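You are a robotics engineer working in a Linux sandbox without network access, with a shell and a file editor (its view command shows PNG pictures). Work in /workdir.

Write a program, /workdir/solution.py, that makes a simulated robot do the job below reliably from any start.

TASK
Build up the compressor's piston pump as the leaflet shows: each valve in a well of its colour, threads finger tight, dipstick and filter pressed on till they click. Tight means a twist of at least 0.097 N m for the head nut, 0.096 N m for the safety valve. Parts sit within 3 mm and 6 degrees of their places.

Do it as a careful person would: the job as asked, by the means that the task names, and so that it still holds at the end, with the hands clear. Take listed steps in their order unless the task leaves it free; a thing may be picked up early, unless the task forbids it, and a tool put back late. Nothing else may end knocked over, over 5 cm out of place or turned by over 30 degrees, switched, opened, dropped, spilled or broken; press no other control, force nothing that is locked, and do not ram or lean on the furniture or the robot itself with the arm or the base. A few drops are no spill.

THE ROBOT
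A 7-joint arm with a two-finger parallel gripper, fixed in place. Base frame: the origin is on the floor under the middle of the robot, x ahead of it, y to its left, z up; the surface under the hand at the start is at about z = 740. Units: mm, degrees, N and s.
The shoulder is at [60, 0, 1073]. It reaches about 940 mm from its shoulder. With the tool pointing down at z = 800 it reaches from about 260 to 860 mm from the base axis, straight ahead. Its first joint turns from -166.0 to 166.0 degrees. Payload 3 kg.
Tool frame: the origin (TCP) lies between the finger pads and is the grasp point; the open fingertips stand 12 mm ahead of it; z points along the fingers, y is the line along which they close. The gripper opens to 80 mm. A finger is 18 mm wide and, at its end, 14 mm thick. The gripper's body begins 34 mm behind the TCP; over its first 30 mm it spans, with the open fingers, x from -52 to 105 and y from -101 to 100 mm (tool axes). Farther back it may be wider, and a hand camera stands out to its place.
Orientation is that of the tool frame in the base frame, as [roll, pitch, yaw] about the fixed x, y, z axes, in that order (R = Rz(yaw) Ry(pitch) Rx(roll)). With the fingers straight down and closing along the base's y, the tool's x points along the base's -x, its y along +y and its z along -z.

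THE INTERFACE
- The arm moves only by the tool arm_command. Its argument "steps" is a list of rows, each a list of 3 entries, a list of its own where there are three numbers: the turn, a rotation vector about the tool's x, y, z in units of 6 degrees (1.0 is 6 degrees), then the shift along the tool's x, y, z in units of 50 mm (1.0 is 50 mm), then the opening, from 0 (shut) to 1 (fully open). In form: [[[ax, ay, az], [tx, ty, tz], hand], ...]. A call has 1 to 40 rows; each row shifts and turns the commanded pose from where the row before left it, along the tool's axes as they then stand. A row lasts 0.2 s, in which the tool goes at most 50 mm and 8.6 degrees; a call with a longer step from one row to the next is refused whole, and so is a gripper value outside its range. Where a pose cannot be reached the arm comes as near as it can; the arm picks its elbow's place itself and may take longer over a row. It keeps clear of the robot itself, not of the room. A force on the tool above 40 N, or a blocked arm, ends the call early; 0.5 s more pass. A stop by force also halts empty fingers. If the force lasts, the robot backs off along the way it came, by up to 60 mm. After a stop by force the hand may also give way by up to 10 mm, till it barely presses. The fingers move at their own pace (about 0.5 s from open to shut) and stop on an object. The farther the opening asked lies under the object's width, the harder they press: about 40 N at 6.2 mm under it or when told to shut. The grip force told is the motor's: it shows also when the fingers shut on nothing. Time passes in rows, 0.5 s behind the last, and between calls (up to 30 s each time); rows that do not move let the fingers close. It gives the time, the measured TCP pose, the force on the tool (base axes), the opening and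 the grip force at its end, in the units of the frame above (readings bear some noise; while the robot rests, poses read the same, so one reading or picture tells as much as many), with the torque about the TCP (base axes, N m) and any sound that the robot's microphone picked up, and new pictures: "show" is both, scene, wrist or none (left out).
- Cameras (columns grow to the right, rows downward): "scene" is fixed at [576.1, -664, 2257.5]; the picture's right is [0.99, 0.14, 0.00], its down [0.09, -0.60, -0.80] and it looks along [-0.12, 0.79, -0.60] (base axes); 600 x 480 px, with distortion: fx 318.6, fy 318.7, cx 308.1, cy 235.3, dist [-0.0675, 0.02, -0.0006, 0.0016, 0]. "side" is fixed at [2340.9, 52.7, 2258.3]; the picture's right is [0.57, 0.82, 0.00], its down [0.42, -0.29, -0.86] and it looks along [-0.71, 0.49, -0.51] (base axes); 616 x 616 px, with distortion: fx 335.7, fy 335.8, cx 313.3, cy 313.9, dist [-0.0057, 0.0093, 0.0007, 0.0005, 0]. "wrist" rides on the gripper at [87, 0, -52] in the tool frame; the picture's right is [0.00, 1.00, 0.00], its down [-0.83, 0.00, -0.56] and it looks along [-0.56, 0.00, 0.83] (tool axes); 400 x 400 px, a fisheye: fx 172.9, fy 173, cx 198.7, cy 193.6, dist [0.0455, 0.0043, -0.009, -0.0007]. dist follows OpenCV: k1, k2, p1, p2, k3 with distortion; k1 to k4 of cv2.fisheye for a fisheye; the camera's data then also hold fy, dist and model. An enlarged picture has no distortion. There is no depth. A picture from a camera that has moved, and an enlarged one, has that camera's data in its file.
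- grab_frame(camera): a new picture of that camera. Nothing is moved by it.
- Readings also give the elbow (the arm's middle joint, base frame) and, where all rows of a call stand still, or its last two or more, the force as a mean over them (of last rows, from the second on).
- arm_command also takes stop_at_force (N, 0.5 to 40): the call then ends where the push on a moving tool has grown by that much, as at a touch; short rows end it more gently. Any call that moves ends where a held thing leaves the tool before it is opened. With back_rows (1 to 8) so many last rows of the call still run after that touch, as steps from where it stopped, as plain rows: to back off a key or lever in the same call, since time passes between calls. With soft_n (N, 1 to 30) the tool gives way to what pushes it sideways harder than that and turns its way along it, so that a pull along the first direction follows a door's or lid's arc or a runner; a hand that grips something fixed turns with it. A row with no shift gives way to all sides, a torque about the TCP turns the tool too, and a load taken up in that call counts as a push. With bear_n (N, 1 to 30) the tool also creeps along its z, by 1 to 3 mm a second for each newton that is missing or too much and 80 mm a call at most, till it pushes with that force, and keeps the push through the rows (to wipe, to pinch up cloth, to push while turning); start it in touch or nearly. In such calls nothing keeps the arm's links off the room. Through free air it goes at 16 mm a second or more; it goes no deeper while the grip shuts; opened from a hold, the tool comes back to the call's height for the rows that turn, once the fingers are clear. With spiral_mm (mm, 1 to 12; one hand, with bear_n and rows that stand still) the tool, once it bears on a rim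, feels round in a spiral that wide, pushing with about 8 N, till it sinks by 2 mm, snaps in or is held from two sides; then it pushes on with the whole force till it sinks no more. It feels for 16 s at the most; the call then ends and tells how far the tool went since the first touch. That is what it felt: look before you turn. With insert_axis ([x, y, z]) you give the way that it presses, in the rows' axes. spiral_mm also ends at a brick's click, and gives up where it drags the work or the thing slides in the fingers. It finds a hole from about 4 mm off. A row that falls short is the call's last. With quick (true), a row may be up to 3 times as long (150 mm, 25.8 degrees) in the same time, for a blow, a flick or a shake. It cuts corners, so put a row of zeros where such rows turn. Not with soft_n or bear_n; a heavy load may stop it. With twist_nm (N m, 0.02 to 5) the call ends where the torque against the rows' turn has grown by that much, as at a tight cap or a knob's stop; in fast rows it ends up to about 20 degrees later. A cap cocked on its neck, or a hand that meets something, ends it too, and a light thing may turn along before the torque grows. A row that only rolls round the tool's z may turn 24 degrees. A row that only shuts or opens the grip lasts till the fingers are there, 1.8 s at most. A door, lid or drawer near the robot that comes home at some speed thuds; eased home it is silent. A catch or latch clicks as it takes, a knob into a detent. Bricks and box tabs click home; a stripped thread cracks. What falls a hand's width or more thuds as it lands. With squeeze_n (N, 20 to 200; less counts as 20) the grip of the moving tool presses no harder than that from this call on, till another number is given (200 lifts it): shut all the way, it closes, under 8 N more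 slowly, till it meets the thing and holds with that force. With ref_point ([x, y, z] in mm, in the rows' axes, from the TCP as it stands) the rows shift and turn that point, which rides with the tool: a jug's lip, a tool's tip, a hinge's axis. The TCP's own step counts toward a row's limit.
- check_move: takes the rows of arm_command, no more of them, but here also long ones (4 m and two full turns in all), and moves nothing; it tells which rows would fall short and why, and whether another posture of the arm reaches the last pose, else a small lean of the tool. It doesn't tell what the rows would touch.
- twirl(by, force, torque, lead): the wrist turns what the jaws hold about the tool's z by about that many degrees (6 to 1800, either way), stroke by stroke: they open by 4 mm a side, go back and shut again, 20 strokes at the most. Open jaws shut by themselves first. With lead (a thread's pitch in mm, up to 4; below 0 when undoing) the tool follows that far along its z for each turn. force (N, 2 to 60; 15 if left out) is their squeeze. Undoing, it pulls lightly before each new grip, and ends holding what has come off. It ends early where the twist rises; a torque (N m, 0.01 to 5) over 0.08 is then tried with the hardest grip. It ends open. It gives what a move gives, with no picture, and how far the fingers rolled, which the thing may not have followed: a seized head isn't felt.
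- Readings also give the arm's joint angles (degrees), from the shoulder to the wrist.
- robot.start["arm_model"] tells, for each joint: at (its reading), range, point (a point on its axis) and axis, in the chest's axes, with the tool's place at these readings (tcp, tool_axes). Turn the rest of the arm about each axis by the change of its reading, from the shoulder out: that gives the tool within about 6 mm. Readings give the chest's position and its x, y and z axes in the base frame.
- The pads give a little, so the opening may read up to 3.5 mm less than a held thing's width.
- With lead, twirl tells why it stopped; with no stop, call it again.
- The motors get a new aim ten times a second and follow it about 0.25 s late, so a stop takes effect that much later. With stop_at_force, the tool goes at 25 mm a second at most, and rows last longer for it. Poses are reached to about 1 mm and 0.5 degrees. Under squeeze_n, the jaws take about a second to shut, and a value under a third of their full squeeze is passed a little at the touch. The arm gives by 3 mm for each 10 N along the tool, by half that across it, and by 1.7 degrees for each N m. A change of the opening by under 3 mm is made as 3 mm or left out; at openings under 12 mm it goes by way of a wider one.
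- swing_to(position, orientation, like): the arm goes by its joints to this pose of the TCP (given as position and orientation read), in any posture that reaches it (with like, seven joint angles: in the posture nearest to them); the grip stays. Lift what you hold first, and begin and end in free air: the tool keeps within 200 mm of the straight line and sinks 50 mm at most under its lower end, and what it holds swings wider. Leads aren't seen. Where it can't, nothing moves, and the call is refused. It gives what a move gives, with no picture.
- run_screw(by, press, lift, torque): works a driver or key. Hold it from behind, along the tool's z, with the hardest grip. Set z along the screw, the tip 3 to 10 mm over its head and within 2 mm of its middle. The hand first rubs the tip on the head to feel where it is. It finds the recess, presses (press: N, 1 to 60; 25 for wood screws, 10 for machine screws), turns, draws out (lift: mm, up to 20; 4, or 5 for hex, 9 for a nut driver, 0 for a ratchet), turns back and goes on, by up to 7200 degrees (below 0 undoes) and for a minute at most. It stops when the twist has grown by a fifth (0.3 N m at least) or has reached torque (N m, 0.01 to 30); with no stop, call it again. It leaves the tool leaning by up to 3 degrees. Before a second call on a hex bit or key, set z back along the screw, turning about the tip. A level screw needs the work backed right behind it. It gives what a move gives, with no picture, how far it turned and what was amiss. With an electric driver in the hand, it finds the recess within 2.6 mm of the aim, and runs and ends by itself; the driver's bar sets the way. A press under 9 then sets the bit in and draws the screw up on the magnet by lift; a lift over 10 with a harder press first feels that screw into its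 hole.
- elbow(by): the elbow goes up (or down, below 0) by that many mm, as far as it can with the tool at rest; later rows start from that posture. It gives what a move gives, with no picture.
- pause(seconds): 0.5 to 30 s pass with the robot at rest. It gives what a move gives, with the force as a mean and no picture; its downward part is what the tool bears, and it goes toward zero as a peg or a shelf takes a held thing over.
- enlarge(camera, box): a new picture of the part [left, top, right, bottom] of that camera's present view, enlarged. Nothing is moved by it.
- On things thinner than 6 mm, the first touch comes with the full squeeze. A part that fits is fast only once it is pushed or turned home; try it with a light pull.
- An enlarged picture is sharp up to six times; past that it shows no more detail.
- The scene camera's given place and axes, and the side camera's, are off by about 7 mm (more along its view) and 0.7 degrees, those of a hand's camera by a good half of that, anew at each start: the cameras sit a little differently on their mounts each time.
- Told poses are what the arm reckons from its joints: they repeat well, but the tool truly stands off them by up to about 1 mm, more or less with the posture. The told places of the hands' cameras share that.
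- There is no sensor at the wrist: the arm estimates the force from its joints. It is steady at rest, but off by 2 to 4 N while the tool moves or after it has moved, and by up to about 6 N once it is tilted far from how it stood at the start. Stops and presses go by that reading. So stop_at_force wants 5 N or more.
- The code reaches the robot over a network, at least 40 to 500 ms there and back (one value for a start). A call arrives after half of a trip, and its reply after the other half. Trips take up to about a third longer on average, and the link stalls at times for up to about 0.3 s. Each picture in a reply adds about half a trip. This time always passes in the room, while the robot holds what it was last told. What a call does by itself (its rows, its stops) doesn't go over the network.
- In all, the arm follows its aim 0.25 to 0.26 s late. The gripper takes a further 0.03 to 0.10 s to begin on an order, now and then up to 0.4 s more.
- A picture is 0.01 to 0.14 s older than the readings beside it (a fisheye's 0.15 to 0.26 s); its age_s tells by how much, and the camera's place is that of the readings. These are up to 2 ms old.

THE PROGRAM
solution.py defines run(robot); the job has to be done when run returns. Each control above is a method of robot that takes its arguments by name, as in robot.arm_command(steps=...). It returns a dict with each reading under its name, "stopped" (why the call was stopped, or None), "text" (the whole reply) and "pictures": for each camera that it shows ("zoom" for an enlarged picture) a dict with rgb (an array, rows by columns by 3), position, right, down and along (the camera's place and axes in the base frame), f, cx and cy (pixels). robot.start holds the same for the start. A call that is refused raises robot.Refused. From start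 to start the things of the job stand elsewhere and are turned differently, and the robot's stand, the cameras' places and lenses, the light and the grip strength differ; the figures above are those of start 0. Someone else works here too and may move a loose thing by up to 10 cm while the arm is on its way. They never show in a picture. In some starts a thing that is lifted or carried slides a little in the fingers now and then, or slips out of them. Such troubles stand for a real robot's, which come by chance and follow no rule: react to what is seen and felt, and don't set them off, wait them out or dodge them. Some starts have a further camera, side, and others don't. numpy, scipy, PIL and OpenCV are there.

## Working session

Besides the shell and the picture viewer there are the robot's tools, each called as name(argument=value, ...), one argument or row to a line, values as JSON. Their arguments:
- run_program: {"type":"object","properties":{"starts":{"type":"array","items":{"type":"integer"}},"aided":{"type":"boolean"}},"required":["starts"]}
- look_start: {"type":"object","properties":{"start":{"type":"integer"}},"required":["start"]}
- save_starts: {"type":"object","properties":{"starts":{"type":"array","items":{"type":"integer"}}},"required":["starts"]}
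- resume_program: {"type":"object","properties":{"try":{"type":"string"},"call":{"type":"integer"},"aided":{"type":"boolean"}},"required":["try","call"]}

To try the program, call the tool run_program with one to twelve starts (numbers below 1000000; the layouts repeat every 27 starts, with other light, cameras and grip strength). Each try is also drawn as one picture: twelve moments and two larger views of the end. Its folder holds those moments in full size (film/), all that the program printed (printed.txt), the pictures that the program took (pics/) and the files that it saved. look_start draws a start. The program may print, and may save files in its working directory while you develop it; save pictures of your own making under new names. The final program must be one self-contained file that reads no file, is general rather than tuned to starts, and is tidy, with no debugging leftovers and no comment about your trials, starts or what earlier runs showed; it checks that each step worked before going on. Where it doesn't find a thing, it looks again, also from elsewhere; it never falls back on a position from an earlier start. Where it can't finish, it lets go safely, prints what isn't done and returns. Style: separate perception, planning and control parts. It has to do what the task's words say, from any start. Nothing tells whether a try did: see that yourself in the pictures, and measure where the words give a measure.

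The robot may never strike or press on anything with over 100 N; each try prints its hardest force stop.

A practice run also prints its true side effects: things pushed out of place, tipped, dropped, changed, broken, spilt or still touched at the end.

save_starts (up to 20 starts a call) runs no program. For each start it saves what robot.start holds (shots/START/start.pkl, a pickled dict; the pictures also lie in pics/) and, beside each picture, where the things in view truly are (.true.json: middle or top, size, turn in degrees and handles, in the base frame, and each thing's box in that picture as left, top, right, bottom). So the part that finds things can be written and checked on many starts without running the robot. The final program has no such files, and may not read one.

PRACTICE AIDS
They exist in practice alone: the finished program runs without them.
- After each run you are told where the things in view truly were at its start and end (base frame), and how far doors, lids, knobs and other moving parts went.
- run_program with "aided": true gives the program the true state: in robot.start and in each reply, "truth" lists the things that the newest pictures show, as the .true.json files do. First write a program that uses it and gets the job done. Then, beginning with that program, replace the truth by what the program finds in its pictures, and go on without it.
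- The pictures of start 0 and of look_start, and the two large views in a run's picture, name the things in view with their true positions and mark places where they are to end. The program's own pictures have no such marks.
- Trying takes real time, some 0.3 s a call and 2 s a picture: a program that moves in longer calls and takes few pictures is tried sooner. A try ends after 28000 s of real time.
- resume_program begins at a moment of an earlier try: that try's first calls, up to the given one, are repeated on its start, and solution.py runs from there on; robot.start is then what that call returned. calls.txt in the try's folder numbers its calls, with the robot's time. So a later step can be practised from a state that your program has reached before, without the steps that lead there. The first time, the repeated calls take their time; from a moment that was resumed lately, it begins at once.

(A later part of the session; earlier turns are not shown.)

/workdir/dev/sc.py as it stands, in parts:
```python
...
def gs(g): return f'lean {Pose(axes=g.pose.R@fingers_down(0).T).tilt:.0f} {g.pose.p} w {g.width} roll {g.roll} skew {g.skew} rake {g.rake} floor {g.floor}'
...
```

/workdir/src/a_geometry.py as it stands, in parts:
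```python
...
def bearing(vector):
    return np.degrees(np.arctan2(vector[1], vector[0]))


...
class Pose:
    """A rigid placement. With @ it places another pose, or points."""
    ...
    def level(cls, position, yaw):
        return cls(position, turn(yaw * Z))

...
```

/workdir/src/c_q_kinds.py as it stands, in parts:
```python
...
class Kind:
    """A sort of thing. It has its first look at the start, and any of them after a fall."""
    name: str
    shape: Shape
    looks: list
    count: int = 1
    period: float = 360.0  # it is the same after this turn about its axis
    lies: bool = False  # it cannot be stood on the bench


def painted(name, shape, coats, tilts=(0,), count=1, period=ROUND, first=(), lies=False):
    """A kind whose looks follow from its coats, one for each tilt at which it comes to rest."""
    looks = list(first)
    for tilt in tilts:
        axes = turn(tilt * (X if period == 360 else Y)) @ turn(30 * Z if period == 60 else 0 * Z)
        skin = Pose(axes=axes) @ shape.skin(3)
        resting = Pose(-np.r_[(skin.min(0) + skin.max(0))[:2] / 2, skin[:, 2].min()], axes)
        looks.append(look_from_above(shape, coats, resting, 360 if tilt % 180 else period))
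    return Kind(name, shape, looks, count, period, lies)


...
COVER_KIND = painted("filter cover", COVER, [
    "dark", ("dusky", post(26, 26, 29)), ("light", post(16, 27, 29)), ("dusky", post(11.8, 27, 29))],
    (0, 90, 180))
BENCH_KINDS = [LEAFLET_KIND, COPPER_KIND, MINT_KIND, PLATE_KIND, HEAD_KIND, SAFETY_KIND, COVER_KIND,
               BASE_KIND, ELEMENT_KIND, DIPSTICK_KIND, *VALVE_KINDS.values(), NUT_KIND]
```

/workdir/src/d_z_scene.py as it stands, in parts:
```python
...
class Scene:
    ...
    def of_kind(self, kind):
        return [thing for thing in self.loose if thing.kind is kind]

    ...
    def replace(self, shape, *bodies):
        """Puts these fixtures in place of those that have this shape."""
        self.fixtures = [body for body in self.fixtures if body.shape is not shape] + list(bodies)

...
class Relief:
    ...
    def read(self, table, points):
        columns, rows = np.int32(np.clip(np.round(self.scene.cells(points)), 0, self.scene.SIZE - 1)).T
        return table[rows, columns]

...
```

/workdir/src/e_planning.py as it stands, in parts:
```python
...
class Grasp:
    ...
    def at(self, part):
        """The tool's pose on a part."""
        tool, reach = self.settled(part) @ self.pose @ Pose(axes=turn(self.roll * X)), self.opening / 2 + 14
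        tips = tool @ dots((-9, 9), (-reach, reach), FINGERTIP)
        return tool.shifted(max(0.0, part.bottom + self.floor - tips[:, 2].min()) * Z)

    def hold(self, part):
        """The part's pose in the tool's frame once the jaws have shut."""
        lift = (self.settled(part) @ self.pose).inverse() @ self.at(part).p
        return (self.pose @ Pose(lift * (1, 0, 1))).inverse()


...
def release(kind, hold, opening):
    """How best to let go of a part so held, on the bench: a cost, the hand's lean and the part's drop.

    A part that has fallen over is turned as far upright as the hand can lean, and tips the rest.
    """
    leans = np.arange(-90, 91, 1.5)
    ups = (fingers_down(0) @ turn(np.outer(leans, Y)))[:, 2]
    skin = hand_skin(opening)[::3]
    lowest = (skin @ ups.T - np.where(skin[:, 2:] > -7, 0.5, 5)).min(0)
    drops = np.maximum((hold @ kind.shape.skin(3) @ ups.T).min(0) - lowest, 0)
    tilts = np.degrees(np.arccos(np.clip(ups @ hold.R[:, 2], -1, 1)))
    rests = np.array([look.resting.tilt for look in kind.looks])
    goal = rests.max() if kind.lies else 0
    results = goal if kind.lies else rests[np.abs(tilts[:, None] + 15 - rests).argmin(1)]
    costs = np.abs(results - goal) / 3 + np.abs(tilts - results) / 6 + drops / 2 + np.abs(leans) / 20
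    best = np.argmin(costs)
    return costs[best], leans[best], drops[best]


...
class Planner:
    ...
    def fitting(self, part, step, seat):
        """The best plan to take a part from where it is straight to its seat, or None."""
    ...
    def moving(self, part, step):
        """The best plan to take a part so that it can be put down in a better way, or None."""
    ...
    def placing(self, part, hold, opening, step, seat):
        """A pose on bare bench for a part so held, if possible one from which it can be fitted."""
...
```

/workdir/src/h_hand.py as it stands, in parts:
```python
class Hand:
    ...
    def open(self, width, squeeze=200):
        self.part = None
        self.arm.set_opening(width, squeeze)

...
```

```bash
cd /workdir && grep -n "_XP\|diag(\|tag(" solution.py | cut -c1-110; sed -n '436,$p' runs/056_start223/diag.txt | grep -v "doubt\|stray filter cover 0.[012]\|held\|way" | cut -c1-150 | head -60
```

```text
66:    return turn(azimuth * Z) @ np.diag([-1.0, 1.0, -1.0])
671:            change = -np.linalg.solve(weighted @ slopes + np.diag(prior),
852:    mean, scatter = np.zeros(6), np.diag(spread ** 2)
[927 2257s]   seen filter cover 0.91 0.57 [520. 398. 755.]
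[928 2257s]   seen filter cover 0.88 0.55 [517. 397. 765.]
[942 2295s]   stray filter cover 0.57 [521.5 397.9 755.2] tilt 180 ('true', [521.0, 398.0, 754.0], 180)
[942 2295s] searched; lacks [] cpu 58
[942 2295s] moving filter cover r 609 lean 162 [ 0.  0. 15.] w 50 roll 0 skew 0 rake 0 floor 1.5 cpu 2
[942 2295s] FILTER COVER MOVE r 609 lean 162 [ 0.  0. 15.] w 50 roll 0 skew 0 rake 0 floor 1.5 cpu 2
[950 2317s]     took ag 0.75 off [-0.1 -0.3 -0. ] op 49.9
[953 2330s]     carried; q [20.8, 60.6, -15.1, 74.9, 65.9, 86.9, 39.4]
[957 2337s]     set down [679. 261. 770.] tilt 103
[957 2337s]    lost at [672. 273. 767.] pump frame [232. 118. -86.]
[962 2345s]   seen filter cover 0.97 0.87 [658. 306. 755.]
[963 2345s]   seen filter cover 0.92 0.79 [658. 307. 765.]
[972 2376s]   stray filter cover 0.60 [657.2 307.4 755.3] tilt 180 ('true', [657.0, 308.0, 754.0], 180)
[972 2376s] searched; lacks [] cpu 8
[972 2376s] moving filter cover r 672 lean 174 [ 0.  0. 15.] w 50 roll 0 skew 0 rake 0 floor 1.5 cpu 0
[972 2376s] FILTER COVER MOVE r 672 lean 174 [ 0.  0. 15.] w 50 roll 0 skew 0 rake 0 floor 1.5 cpu 0
[980 2395s]     took ag 0.65 off [-0.2 -0.1 -0. ] op 49.9
[982 2402s]     carried; q [6.8, 60.2, 5.0, 75.1, 51.4, 79.8, 43.3]
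[986 2409s]     set down [678. 261. 773.] tilt 114
[986 2409s]    lost at [672. 273. 767.] pump frame [232. 118. -85.]
[991 2416s]   seen filter cover 0.97 0.82 [654. 303. 755.]
[992 2416s]   seen filter cover 0.92 0.91 [656. 304. 765.]
[993 2416s]   seen filter cover 0.87 0.80 [665. 307. 755.]
[1002 2448s]   stray filter cover 0.62 [654.3 304.1 755.4] tilt 179 ('true', [654.0, 305.0, 754.0], 180)
[1002 2448s] searched; lacks [] cpu 8
[1002 2448s] moving filter cover r 668 lean 174 [ 0.  0. 15.] w 50 roll 0 skew 0 rake 0 floor 1.5 cpu 0
[1002 2448s] FILTER COVER MOVE r 668 lean 174 [ 0.  0. 15.] w 50 roll 0 skew 0 rake 0 floor 1.5 cpu 0
[1006 2460s]    !! take Missing('it is not where it was')
[1006 2460s]    lost at [654. 304. 755.] pump frame [197. 127. -97.]
[1011 2466s]   seen filter cover 0.94 0.78 [707. 322. 755.]
[1012 2466s]   seen filter cover 0.91 0.74 [705. 322. 765.]
[1013 2466s]   seen filter cover 0.84 0.74 [717. 326. 755.]
[1021 2501s]   stray filter cover 0.60 [707.8 323.2 755.7] tilt 180 ('true', [707.0, 324.0, 754.0], 180)
[1021 2501s] searched; lacks [] cpu 12
[1021 2501s] moving filter cover r 724 lean 174 [ 0.  0. 15.] w 50 roll 0 skew 0 rake 0 floor 1.5 cpu 0
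[1021 2501s] FILTER COVER MOVE r 724 lean 174 [ 0.  0. 15.] w 50 roll 0 skew 0 rake 0 floor 1.5 cpu 0
[1029 2522s]     took ag 0.69 off [ 0.   0.1 -0. ] op 49.9
[1031 2530s]     carried; q [7.9, 59.5, 3.8, 75.8, 51.6, 78.9, 43.2]
[1035 2536s]     set down [678. 261. 773.] tilt 115
[1035 2536s]    lost at [672. 273. 767.] pump frame [232. 118. -85.]
[1040 2544s]   seen filter cover 0.97 0.79 [670. 285. 755.]
[1041 2544s]   seen filter cover 0.93 0.81 [670. 285. 765.]
[1042 2544s]   seen filter cover 0.87 0.91 [659. 281. 755.]
[1051 2579s]   stray filter cover 0.66 [669.  285.6 755.6] tilt 179 ('true', [669.0, 286.0, 754.0], 180)
[1051 2579s] searched; lacks [] cpu 12
[1051 2579s] moving filter cover r 673 lean 174 [ 0.  0. 15.] w 50 roll 0 skew 0 rake 0 floor 1.5 cpu 0
[1051 2579s] FILTER COVER MOVE r 673 lean 174 [ 0.  0. 15.] w 50 roll 0 skew 0 rake 0 floor 1.5 cpu 0
[1059 2599s]     took ag 0.66 off [-0.3  0.2 -0. ] op 49.9
[1061 2607s]     carried; q [6.0, 60.6, 6.1, 74.6, 50.6, 79.7, 43.8]
[1065 2614s]     set down [678. 261. 773.] tilt 114
[1065 2614s]    lost at [672. 273. 768.] pump frame [232. 118. -85.]
[1070 2621s]   seen filter cover 0.97 0.90 [659. 303. 755.]
[1071 2621s]   seen filter cover 0.93 0.89 [661. 303. 765.]
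[1072 2621s]   seen filter cover 0.90 0.52 [655. 312. 755.]
[1080 2654s]   stray filter cover 0.57 [658.7 303.5 755.6] tilt 179 ('true', [658.0, 304.0, 754.0], 180)
[1080 2654s] searched; lacks [] cpu 10
[1080 2654s] moving filter cover r 671 lean 174 [ 0.  0. 15.] w 50 roll 0 skew 0 rake 0 floor 1.5 cpu 3
[1080 2654s] FILTER COVER MOVE r 671 lean 174 [ 0.  0. 15.] w 50 roll 0 skew 0 rake 0 floor 1.5 cpu 3
[1088 2676s]     took ag 0.68 off [-0.1  0.1 -0. ] op 49.9
[1090 2684s]     carried; q [10.8, 60.0, -0.7, 75.1, 56.2, 81.8, 42.1]
```

```bash
cd /workdir && python3 - <<'E'
def sub(f,a,b):
    s=open(f).read(); assert s.count(a)==1,(f,a,s.count(a)); open(f,'w').write(s.replace(a,b))
sub('src/c_q_kinds.py','''    lies: bool = False  # it cannot be stood on the bench
''','''    lies: bool = False  # it cannot be stood on the bench
    brink: float = 180.0  # let go at a greater tilt than this, it falls on its back
''')
sub('src/c_q_kinds.py','first=(), lies=False):','first=(), **traits):')
sub('src/c_q_kinds.py','return Kind(name, shape, looks, count, period, lies)','return Kind(name, shape, looks, count, period, **traits)')
sub('src/c_q_kinds.py','''    (0, 90, 180))
BENCH''','''    (0, 90, 180), brink=89)
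BENCH''')
sub('src/e_planning.py','''    costs = np.abs(results - goal)''','''    results = np.where(tilts > kind.brink, 180, results)
    costs = np.abs(results - goal)''')
E
cat dev/mkstate.py | cut -c1-250; cut -c1-250 dev/state.py | head -30
cd dev && cat > cv.py <<'E'
from sc import *
sc,pl,steps=at('056.223',942)
while steps[0].kind is not COVER_KIND: steps.pop(0)
step=steps[0]; seat=sc.pump.pose@Pose(step.seat); part=sc.of_kind(COVER_KIND)[0]
for k in range(3):
    plan=pl.fitting(part,step,seat) or pl.moving(part,step); print('tilt',round(part.pose.tilt),gs(plan.grasp),'direct' if plan.target else '')
    if plan.target: break
    part.pose=plan.source; hold=plan.grasp.hold(part); print(release(part.kind,hold,plan.grasp.opening)); t=pl.placing(part,hold,plan.grasp.opening,step,seat); print(t.p,t.tilt)
    look=min(COVER_KIND.looks,key=lambda l:abs(l.resting.tilt-t.tilt)); part.pose=Pose.level((*t.p[:2],sc.level),bearing(t.R[:,2]))@look.resting
E
python3 cv.py
```

```text
"mkstate.py RUN: embeds calibration of a run in dev/state.py"
from lib import *
import pickle
P,log=runpics(sys.argv[1])
cal=[dict(e['tags'])['cal'] for e in log if 'cal' in dict(e.get('tags',[]))][0]
lens=log[0]['reply']['pictures']['wrist']
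tm=[p.tool.inverse()@told(log[p.n]['reply']['pictures']['zoom']) for p in P[15:17]]
T=[]
for e in log:
    for o in e.get('reply',{}).get('truth') or []:
        T=[t for t in T if t['name']!=o['name'] or (o['name'] in('head nut','intake valve','delivery valve') and np.linalg.norm(np.subtract(t['centre'],o['centre']))>8)]+[o]
S=dict(cal=cal,lens={k:lens[k] for k in('f','cx','cy','dist')},tm=(tm[0].p,tm[0].R),truth=T)
def L(o):
    if isinstance(o,dict): return {k:L(v) for k,v in o.items()}
    if isinstance(o,(list,tuple)): return [L(v) for v in o]
    return o.tolist() if hasattr(o,'tolist') else o
open('/workdir/dev/state.py','w').write('STATE='+repr(L(S))+'\n')
for t in T:
    if t['centre'][2]<800: print(t['name'],np.round(t['centre']),t['yaw'])
STATE={'cal': {'mount': [[83.49769542911014, -3.3208073583275004, -46.09396345235135], [[0.002378374074958995, -0.825375683632461, -0.5645788910373905], [0.9999887162930232, -0.00035866319749194115, 0.004736944937832749], [-0.004112252836688963, -0.5
tilt 180 lean 150 [ 0.  0. 15.] w 50 roll 0 skew 0 rake 0 floor 8 
(np.float64(35.418212208657984), np.float64(61.5), np.float64(4.186424417315973))
[679.12 260.31 769.68] 88.5
tilt 90 lean 84 [ 0.  0. 15.] w 50 roll 0 skew 0 rake 0 floor 1.5 
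(np.float64(7.349999999999998), np.float64(57.0), np.float64(0.0))
[675.28 266.97 751.88] 26.999999999999982
tilt 0 lean 0 [ 0.  0. 20.] w 50 roll 0 skew 0 rake 0 floor 1.5 direct
```

```bash
cd /workdir && md5sum solution.py final_v*.py && ls src dev && cat dev/final.sh && cat dev/build.sh && cat dev/xg.py && wc -l src/*.py
```

```text
9fe47d545f92b9859f1a01b0ad24da42  solution.py
d68af887f53052a652337e92b5831c0d  final_v1.py
9fe47d545f92b9859f1a01b0ad24da42  final_v2.py
dev:
ags.py
bad
base0.py
bench.py
bench1.txt
blk.py
build.sh
cal2.pkl
cmp.py
col.py
covers.pkl
cv.py
cw.py
d2.py
d3.py
d4.py
det.py
det2.pkl
det2.py
dg.sh
drops.py
e1.py
e2.py
e3.py
e4.py
e5.py
far.py
fast.py
final.sh
fit0.py
fitsall.pkl
fp.py
fp2.py
fs.py
ins.py
insp.py
lay.pkl
lf.py
lg.py
lib.py
m1.npy
m1.py
m2.py
m3.py
m4.py
mkdet.py
mklay.py
mkscenes.py
mkstate.py
mo.py
mo1.pkl
mo2.pkl
mont.py
mos.py
mv.py
n1.py
n2.py
n3.py
n4.py
n5.py
n6.py
n7.py
n8.py
nd.py
nu.py
ov.py
plan.py
plan2.py
pq.py
pq2.py
prof.py
rich.py
rp.py
s1.py
s2.py
s3.py
sc.py
scenes.pkl
scenes2.pkl
sheet.py
slips.py
state.py
stops.py
sub.py
sv.py
sv2.py
t1.py
t2.py
t3.py
t4.py
t5.py
t6.py
t7.py
t8.py
t9.py
table.py
tools.py
tr.py
upto.py
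v.py
va.py
vb.py
vf.py
w.py
w2.py
w3.py
w4.py
w5.py
we.py
we2.py
why.py
wire.py
wrapper.py
x0.py
x1.py
x10.py
x11.py
x12.py
x13.py
x14.py
x2.py
x3.py
x4.py
x5.py
x6.py
x7.py
x8.py
x9.py
xa.py
xbase.py
xd.py
xf.py
xg.py
xr.py
xv.py

src:
a_geometry.py
b_shapes.py
c_models.py
c_q_kinds.py
d_perception.py
d_spot.py
d_z_scene.py
e_planning.py
f_control.py
g_scout.py
h_hand.py
i_job.py
#!/bin/bash
# the final solution.py: src without the diagnostic tags
cd /workdir; cat src/*.py | grep -v "^ *tag('" > solution.py; python -c "import ast;ast.parse(open('/workdir/solution.py').read())"
#!/bin/bash
# build.sh [extra files]: dev build of solution.py
cd /workdir; cat src/*.py "$@" dev/wrapper.py > solution.py; python -c "import ast;ast.parse(open('/workdir/solution.py').read())"


# ---- dev experiment: parts are let go at random points of the carry ----
_XP={"safety valve":1,"dipstick":.5,"filter base":.4,"filter cover":.4,"filter element":.4}; _XSEED=5; _xs=dict(rng=None,step=None,n0=0,done=False)
def _true_of(kind,near):
    T=[t for t in getattr(TAP,'last_truth',None) or [] if t['name'].split()[-1]==kind.name.split()[-1]]
    return min(T,key=lambda t:np.linalg.norm(t['centre']-near),default=None)
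_carry=Hand.carry
def _xcarry(s,target):
    rng=_xs['rng']
    if _xs['done'] or target.p[2]<800 or rng.random()>_XP.get(s.part.kind.name,0):
        _xs['done']|=target.p[2]>=800; return _carry(s,target)
    _xs['done']=True; arm=s.arm
    way=s.planner.carrying(arm.aim,target@s.held.inverse(),s.part,s.held,s.grasp.width)
    if way is None: return _carry(s,target)
    rows=rows_through(arm.aim,way[1:],0,20,8.5); k=int(len(rows)*rng.random()**1.2); rows=rows[:k+3]
    for row in rows[k:]: row[2]=min(80,s.grasp.width+7)/80
    arm.send(rows); arm.aim=arm.pose; diag('INJECT',s.part.kind.name,'row',k,'height %.0f'%(arm.pose.p[2]-740))
    raise Lost('injected')
Hand.carry=_xcarry
_persist=Job.persist
def _xpersist(s,step,action):
    if _xs['rng'] is None: _xs['rng']=np.random.default_rng([_XSEED,int(abs(s.scene.pump.pose.p[0])*1000)])
    _xs.update(n0=TAP.n,done=False)
    def limited(step):
        if TAP.n-_xs['n0']>420: raise Unfinished('too many calls')
        return action(step)
    _persist(s,step,limited); diag('STEP',step.kind.name,TAP.n-_xs['n0'],'calls')
Job.persist=_xpersist
_ti=Scout.take_in
def _take_in(s,fit,thing,view):
    if thing is not None and thing.kind in s.scene.strayed: tag('studied',kind=thing.kind.name,fit=fit,pose=(thing.pose.p,thing.pose.R))
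    _ti(s,fit,thing,view)
Scout.take_in=_take_in
_seating=Planner.seating
_seat=Job.seat
def _xseat(s,step,target):
    h=s.hand; g=target@h.held.inverse(); diag('    SEAT tool z',g.R[:,2].round(2),'twist %.0f'%twist_of(g),'held vs planned %.0f'%h.held.angle_to(h.grasp.pose.inverse()))
    return _seat(s,step,target)
Job.seat=_xseat
   105 src/a_geometry.py
   181 src/b_shapes.py
   114 src/c_models.py
   133 src/c_q_kinds.py
   211 src/d_perception.py
   116 src/d_spot.py
   194 src/d_z_scene.py
   598 src/e_planning.py
   207 src/f_control.py
   228 src/g_scout.py
   231 src/h_hand.py
   201 src/i_job.py
  2519 total
```

```bash
cd /workdir && dev/final.sh && cp solution.py final_v3.py && md5sum solution.py && diff final_v2.py final_v3.py; grep -n "_XP\|tag(\|diag(\|truth\|open(" solution.py; awk 'length>120' solution.py | wc -l; python -m pyflakes solution.py 2>&1 | head; sed -n 1,330p solution.py
```

```text
60e424143b626e0e6dd3f59c9228edf4  solution.py
473a474
>     brink: float = 180.0  # let go at a greater tilt than this, it falls on its back
476c477
< def painted(name, shape, coats, tilts=(0,), count=1, period=ROUND, first=(), lies=False):
---
> def painted(name, shape, coats, tilts=(0,), count=1, period=ROUND, first=(), **traits):
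484c485
<     return Kind(name, shape, looks, count, period, lies)
---
>     return Kind(name, shape, looks, count, period, **traits)
530c531
<     (0, 90, 180))
---
>     (0, 90, 180), brink=89)
1351a1353
>     results = np.where(tilts > kind.brink, 180, results)
66:    return turn(azimuth * Z) @ np.diag([-1.0, 1.0, -1.0])
672:            change = -np.linalg.solve(weighted @ slopes + np.diag(prior),
853:    mean, scatter = np.zeros(6), np.diag(spread ** 2)
903:        def is_open(points):
1963:        def is_open(look, points):
2212:    def open(self, width, squeeze=200):
2217:        self.open(self.grasp.width + 2 * gap)
2239:        self.open(2)
2279:            self.open(wide, self.FINGER_TIGHT)
2285:            self.open(wide, self.FINGER_TIGHT)
2382:            hand.open(max(hand.grasp.width, arm.opening) + 6)
2490:            self.hand.open(step.fitting[0].width + 2 * step.gap)
0
python3.13: No module named pyflakes
"""Builds up the compressor's piston pump as its leaflet shows.

The hand camera finds the pump and its parts by their colours, and measures them by their edges.
Each part is taken, measured again between the fingers, fitted and checked in its seat. One that
has slipped out or been moved is searched for and taken anew.

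Geometry, shapes, models and kinds come first; then perception, planning, control and the job.
Lengths are in mm, angles in degrees and forces in N.
"""
import copy
import functools
import itertools
from dataclasses import dataclass, field

import cv2
import numpy as np
from scipy.ndimage import maximum_filter1d, minimum_filter1d
from scipy.spatial.transform import Rotation

# ======================================================================================
# Geometry
# ======================================================================================

X, Y, Z = np.eye(3)


def turn(vector):
    """The rotation matrix of a rotation vector in degrees."""
    return Rotation.from_rotvec(vector, degrees=True).as_matrix()


def turn_vector(matrix):
    return Rotation.from_matrix(matrix).as_rotvec(degrees=True)


def unit(vector):
    return vector / np.maximum(np.linalg.norm(vector, axis=-1, keepdims=True), 1e-9)


def heading(angle):
    """The level unit vector at this angle from the base's x."""
    return np.array([np.cos(np.radians(angle)), np.sin(np.radians(angle)), 0.0])


def bearing(vector):
    return np.degrees(np.arctan2(vector[1], vector[0]))


def apart(points, point):
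    """Distances on the level."""
    return np.linalg.norm((points - point)[..., :2], axis=-1)


def wrap(angle, period=360.0):
    return (angle + period / 2) % period - period / 2


def swing(start, end):
    """The shortest rotation vector that takes one unit vector to another."""
    normal = np.cross(start, end)
    return unit(normal) * np.degrees(np.arctan2(np.linalg.norm(normal), start @ end))


def fingers_down(azimuth):
    """The tool's axes with the fingers straight down and the hand camera facing that way."""
    return turn(azimuth * Z) @ np.diag([-1.0, 1.0, -1.0])


class Pose:
    """A rigid placement. With @ it places another pose, or points."""

    def __init__(self, position=(0, 0, 0), axes=None):
        self.p = np.array(position, float)
        self.R = np.eye(3) if axes is None else np.array(axes, float)

    @classmethod
    def level(cls, position, yaw):
        return cls(position, turn(yaw * Z))

    def __matmul__(self, other):
        if isinstance(other, Pose):
            return Pose(self.R @ other.p + self.p, self.R @ other.R)
        return np.asarray(other, float) @ self.R.T + self.p

    def inverse(self):
        return Pose(-self.R.T @ self.p, self.R.T)

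    def shifted(self, offset):
        """This pose moved along the axes that it is given in."""
        return Pose(self.p + offset, self.R)

    def nudged(self, step):
        """This pose moved along its own axes (step[:3]) and turned about them (step[3:])."""
        return self @ Pose(step[:3], turn(step[3:]))

    def angle_to(self, other):
        return np.linalg.norm(turn_vector(self.R.T @ other.R))

    @property
    def yaw(self):
        return bearing(self.R[:, 0])

    @property
    def tilt(self):
        return np.degrees(np.arccos(np.clip(self.R[2, 2], -1, 1)))


# ======================================================================================
# Shapes: the room that things take and the edges that they show
# ======================================================================================

BRIGHT, DARK, EITHER = 1, -1, 0  # how the inside of an edge looks against its outside


def passage(start, ray, limits):
    """At which share of their length rays enter and leave the room between each limit and its negative."""
    ray = np.where(np.abs(ray) < 1e-9, 1e-9, ray)
    one, other = (-limits - start) / ray, (limits - start) / ray
    return np.maximum(np.minimum(one, other).max(1), 0), np.minimum(np.maximum(one, other).min(1), 1)


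class Solid:
    """A box, or the upright cylinder that fills it."""

    def __init__(self, low, high, is_round=False):
        low, high = np.minimum(low, high).astype(float), np.maximum(low, high).astype(float)
        self.middle, self.half, self.is_round = (low + high) / 2, (high - low) / 2, is_round

    def hides(self, points, eye):
        """Tells for each point whether this solid stands between it and the eye."""
        half = np.maximum(self.half - 0.35, 0.05)
        start, ray = points - self.middle, eye - points
        enter, leave = passage(start, ray, half)
        if self.is_round:
            square = (ray[:, :2] ** 2).sum(1) + 1e-12
            nearest = -(ray[:, :2] * start[:, :2]).sum(1) / square
            miss = ((start[:, :2] + nearest[:, None] * ray[:, :2]) ** 2).sum(1)
            chord = np.sqrt(np.maximum(half[0] ** 2 - miss, 0) / square)
            enter, leave = np.maximum(enter, nearest - chord), np.minimum(leave, nearest + chord)
        return enter < leave

    def distance(self, points):
        """How far each point lies outside (above 0) or inside (below 0)."""
        offset = points - self.middle
        gap = np.abs(offset) - self.half
        if self.is_round:
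            gap = np.c_[np.hypot(offset[:, 0], offset[:, 1]) - self.half[0], gap[:, 2]]
        return np.linalg.norm(np.maximum(gap, 0), axis=1) + np.minimum(gap.max(1), 0)

    def skin(self, spacing):
        """Points all over the surface."""
        counts = np.maximum(np.ceil(2 * self.half / spacing), 1).astype(int) + 1
        points = np.stack(np.meshgrid(*[np.linspace(-1, 1, n) for n in counts]), -1).reshape(-1, 3)
        points = points[np.abs(points).max(1) == 1]
        if self.is_round:
            points[:, :2] = unit(points[:, :2]) * np.abs(points[:, :2]).max(1, keepdims=True)
        return self.middle + points * self.half


class Hexagon(Solid):
    """An upright hexagonal prism with bevelled ends."""

    def __init__(self, width, bottom, top, bevel):
        super().__init__((-width / 2, -width / 2, bottom), (width / 2, width / 2, top), is_round=True)
        flats = np.array([heading(angle) for angle in range(30, 360, 60)])
        self.normals = unit(np.vstack([Z, flats[:3], flats + Z])).T
        self.limits = np.repeat([self.half[2], width / 2, (width / 2 + self.half[2] - bevel) / 2 ** 0.5], [1, 3, 6])
        self.edges = np.vstack([hexagon(width - 2 * bevel, bottom), hexagon(width, bottom + bevel),
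                                hexagon(width - 2 * bevel, top), hexagon(width, top - bevel),
                                ridges(width, bottom + 1, top - 1)])

    def hides(self, points, eye):
        return np.less(*passage((points - self.middle) @ self.normals, (eye - points) @ self.normals,
                                self.limits - 0.02))

    def distance(self, points):
        return (np.abs((points - self.middle) @ self.normals) - self.limits).max(1)


def block(length, width, bottom, top, x=0.0, y=0.0):
    return Solid((x - length / 2, y - width / 2, bottom), (x + length / 2, y + width / 2, top))


def post(radius, bottom, top, x=0.0, y=0.0):
    return Solid((x - radius, y - radius, bottom), (x + radius, y + radius, top), is_round=True)


def segment(start, end, look=EITHER, spacing=2.0):
    """Samples of a straight edge: rows of point, direction and look. Its inside is to the left."""
    start, end = np.array(start, float), np.array(end, float)
    count = max(3, int(np.linalg.norm(end - start) / spacing))
    along = (np.arange(count)[:, None] + 0.5) / count
    return np.c_[start + along * (end - start), np.tile([*unit(end - start), look], (count, 1))]


def ring(radius, z, look=EITHER, x=0.0, y=0.0):
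    """Samples of a level circle."""
    angles = np.linspace(0, 2 * np.pi, int(16 + 2.5 * radius), endpoint=False)
    cos, sin, one = np.cos(angles), np.sin(angles), np.ones_like(angles)
    return np.c_[x + radius * cos, y + radius * sin, z * one, -sin, cos, 0 * one, look * one]


def polygon(corners, z, look=EITHER, cut=0.0, spacing=2.0):
    """Samples of a level polygon's sides, less a cut at each corner."""
    corners = np.c_[corners, np.full(len(corners), z)]
    return np.vstack([segment(a + cut * unit(b - a), b - cut * unit(b - a), look, spacing)
                      for a, b in zip(corners, np.roll(corners, -1, 0))])


def rectangle(length, width, z, look=EITHER, cut=0.5, x=0.0, y=0.0):
    corners = np.array([(1, 1), (-1, 1), (-1, -1), (1, -1)]) * (length / 2, width / 2) + (x, y)
    return polygon(corners, z, look, cut, spacing=2.5)


def hexagon(across_flats, z, look=EITHER):
    corners = [heading(a)[:2] * across_flats / np.sqrt(3) for a in range(0, 360, 60)]
    return polygon(corners, z, look, cut=0.6, spacing=0.8)


def ridges(across_flats, bottom, top):
    """Samples of the six upright edges of a hexagon."""
    corners = [heading(angle) * across_flats / np.sqrt(3) for angle in range(0, 360, 60)]
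    return np.vstack([segment(c + bottom * Z, c + top * Z, spacing=1.5) for c in corners])


class Shape:
    """Solids, the edges on them, and the posts among them whose flanks show as edges too."""

    def __init__(self, solids, edges=(), flanks=()):
        self.solids, self.flanks = list(solids), list(flanks)
        self.edges = np.vstack([np.zeros((0, 7)), *edges])
        self.low = np.min([solid.middle - solid.half for solid in self.solids], axis=0)
        self.high = np.max([solid.middle + solid.half for solid in self.solids], axis=0)
        self.radius = np.linalg.norm(np.maximum(-self.low, self.high))

    def edges_from(self, eye):
        edges = [self.edges]
        for flank in self.flanks:
            toward = (eye - flank.middle) * (1, 1, 0)
            angle = np.degrees(np.arccos(min(1.0, flank.half[0] / np.linalg.norm(toward))))
            for side in (1, -1):
                middle = flank.middle + flank.half[0] * heading(bearing(toward) + side * angle)
                reach = side * (flank.half[2] - 0.5) * Z
                edges.append(segment(middle - reach, middle + reach, spacing=1.0))
        return np.vstack(edges)

    def skin(self, spacing):
        return np.vstack([solid.skin(spacing) for solid in self.solids])


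@dataclass(eq=False)
class Body:
    """A shape at a place."""
    shape: Shape
    pose: Pose

    def hides(self, points, eye):
        local = self.pose.inverse()
        points, eye = local @ points, local @ eye
        return np.any([solid.hides(points, eye) for solid in self.shape.solids], axis=0)

    def distance(self, points):
        points = self.pose.inverse() @ points
        return np.min([solid.distance(points) for solid in self.shape.solids], axis=0)

    def room(self, points, enough):
        """The least distance to any of these points, counted no farther than is enough."""
        local = self.pose.inverse() @ points
        near = np.all((local > self.shape.low - enough) & (local < self.shape.high + enough), axis=1)
        return min(enough, self.distance(points[near]).min()) if near.any() else enough

    def corners(self):
        return self.pose @ self.shape.skin(np.inf)

    @property
    def middle(self):
        return self.pose @ ((self.shape.low + self.shape.high) / 2)

    @property
    def bottom(self):
        """The height of the lowest point."""
        up = self.pose.R[2]
        return self.pose.p[2] + min(
            up @ solid.middle - abs(up[2]) * solid.half[2]
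            - np.linalg.norm(up[:2] * solid.half[:2], 2 if solid.is_round else 1)
            for solid in self.shape.solids)


# ======================================================================================
# Models: the hand, the pump and its parts
# ======================================================================================

SHOULDER = np.array([60.0, 0.0, 1073.0])
FINGERTIP = 12.0  # how far the fingertips stand ahead of the TCP
FULL_OPENING = 80.0
PALM = [Solid((-13, -97, -34), (13, 97, -37)), Solid((-17, -101, -37), (17, 101, -44)),
        Solid((-20, -102, -44), (20, 102, -64)),
        Solid((-25, -100, -64), (25, 100, -90)), Solid((-31, -98, -90), (31, 104, -116)),
        Solid((-52, -17, -45), (-20, 17, -84)), Solid((-38, -88, -116), (38, 100, -150)),
        post(46, -230, -116)]
LENS = np.array([87.0, 0.0, -52.0])
CAMERA = [Body(Shape([block(25, 26, -12.5, 12.5)]), Pose((92.5, 0, -68), turn(-34 * Y))),
          Body(Shape([block(60, 10, -5, 5)]), Pose((54, 0, -85), turn(-20 * Y)))]
# In the wrist's frame z is the axis of the sixth joint, and x points along the forearm.
WRIST_SKIN = np.vstack([post(50, -46, 128).skin(8), Solid((0, -35, 55), (170, 35, 122)).skin(10),
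                        post(56, 120, 330).skin(12)[:, ::-1]])


def hand_shape(opening):
    """The hand in the tool's frame. Its edges are those of the dark pads on the light fingers."""
    solids, edges = [], []
    for side in (1, -1):
        def across(y):
            return side * (opening / 2 + y)
        solids += [Solid((-9, across(0), -6), (9, across(14), FINGERTIP)),
                   Solid((-10, across(8.5), -15), (10, across(20), -6)),
                   Solid((-10.5, across(12), -34), (10.5, across(26), -15))]
        for start, end, look in (((8.75, across(9.37), -5), (8.75, across(9.37), 9), DARK),
                                 ((-6.7, across(8.2), -6), (5.7, across(8.2), -6), DARK),
                                 ((8.75, across(8.4), -6), (8.75, across(2), -6), EITHER),
                                 ((-8.8, across(1), -6), (-8.8, across(7.4), -6), EITHER),
                                 ((8.75, across(13), 9.05), (8.75, across(1), 9.05), EITHER)):
            edges.append(segment(*(start, end)[::side], look, spacing=0.8))
    return Shape(solids + PALM, edges)


@functools.lru_cache
def hand_skin(opening):
    """Points all over the hand and its camera, in the tool's frame."""
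    return np.vstack([solid.skin(7 if solid in PALM else 3) for solid in hand_shape(opening).solids]
```

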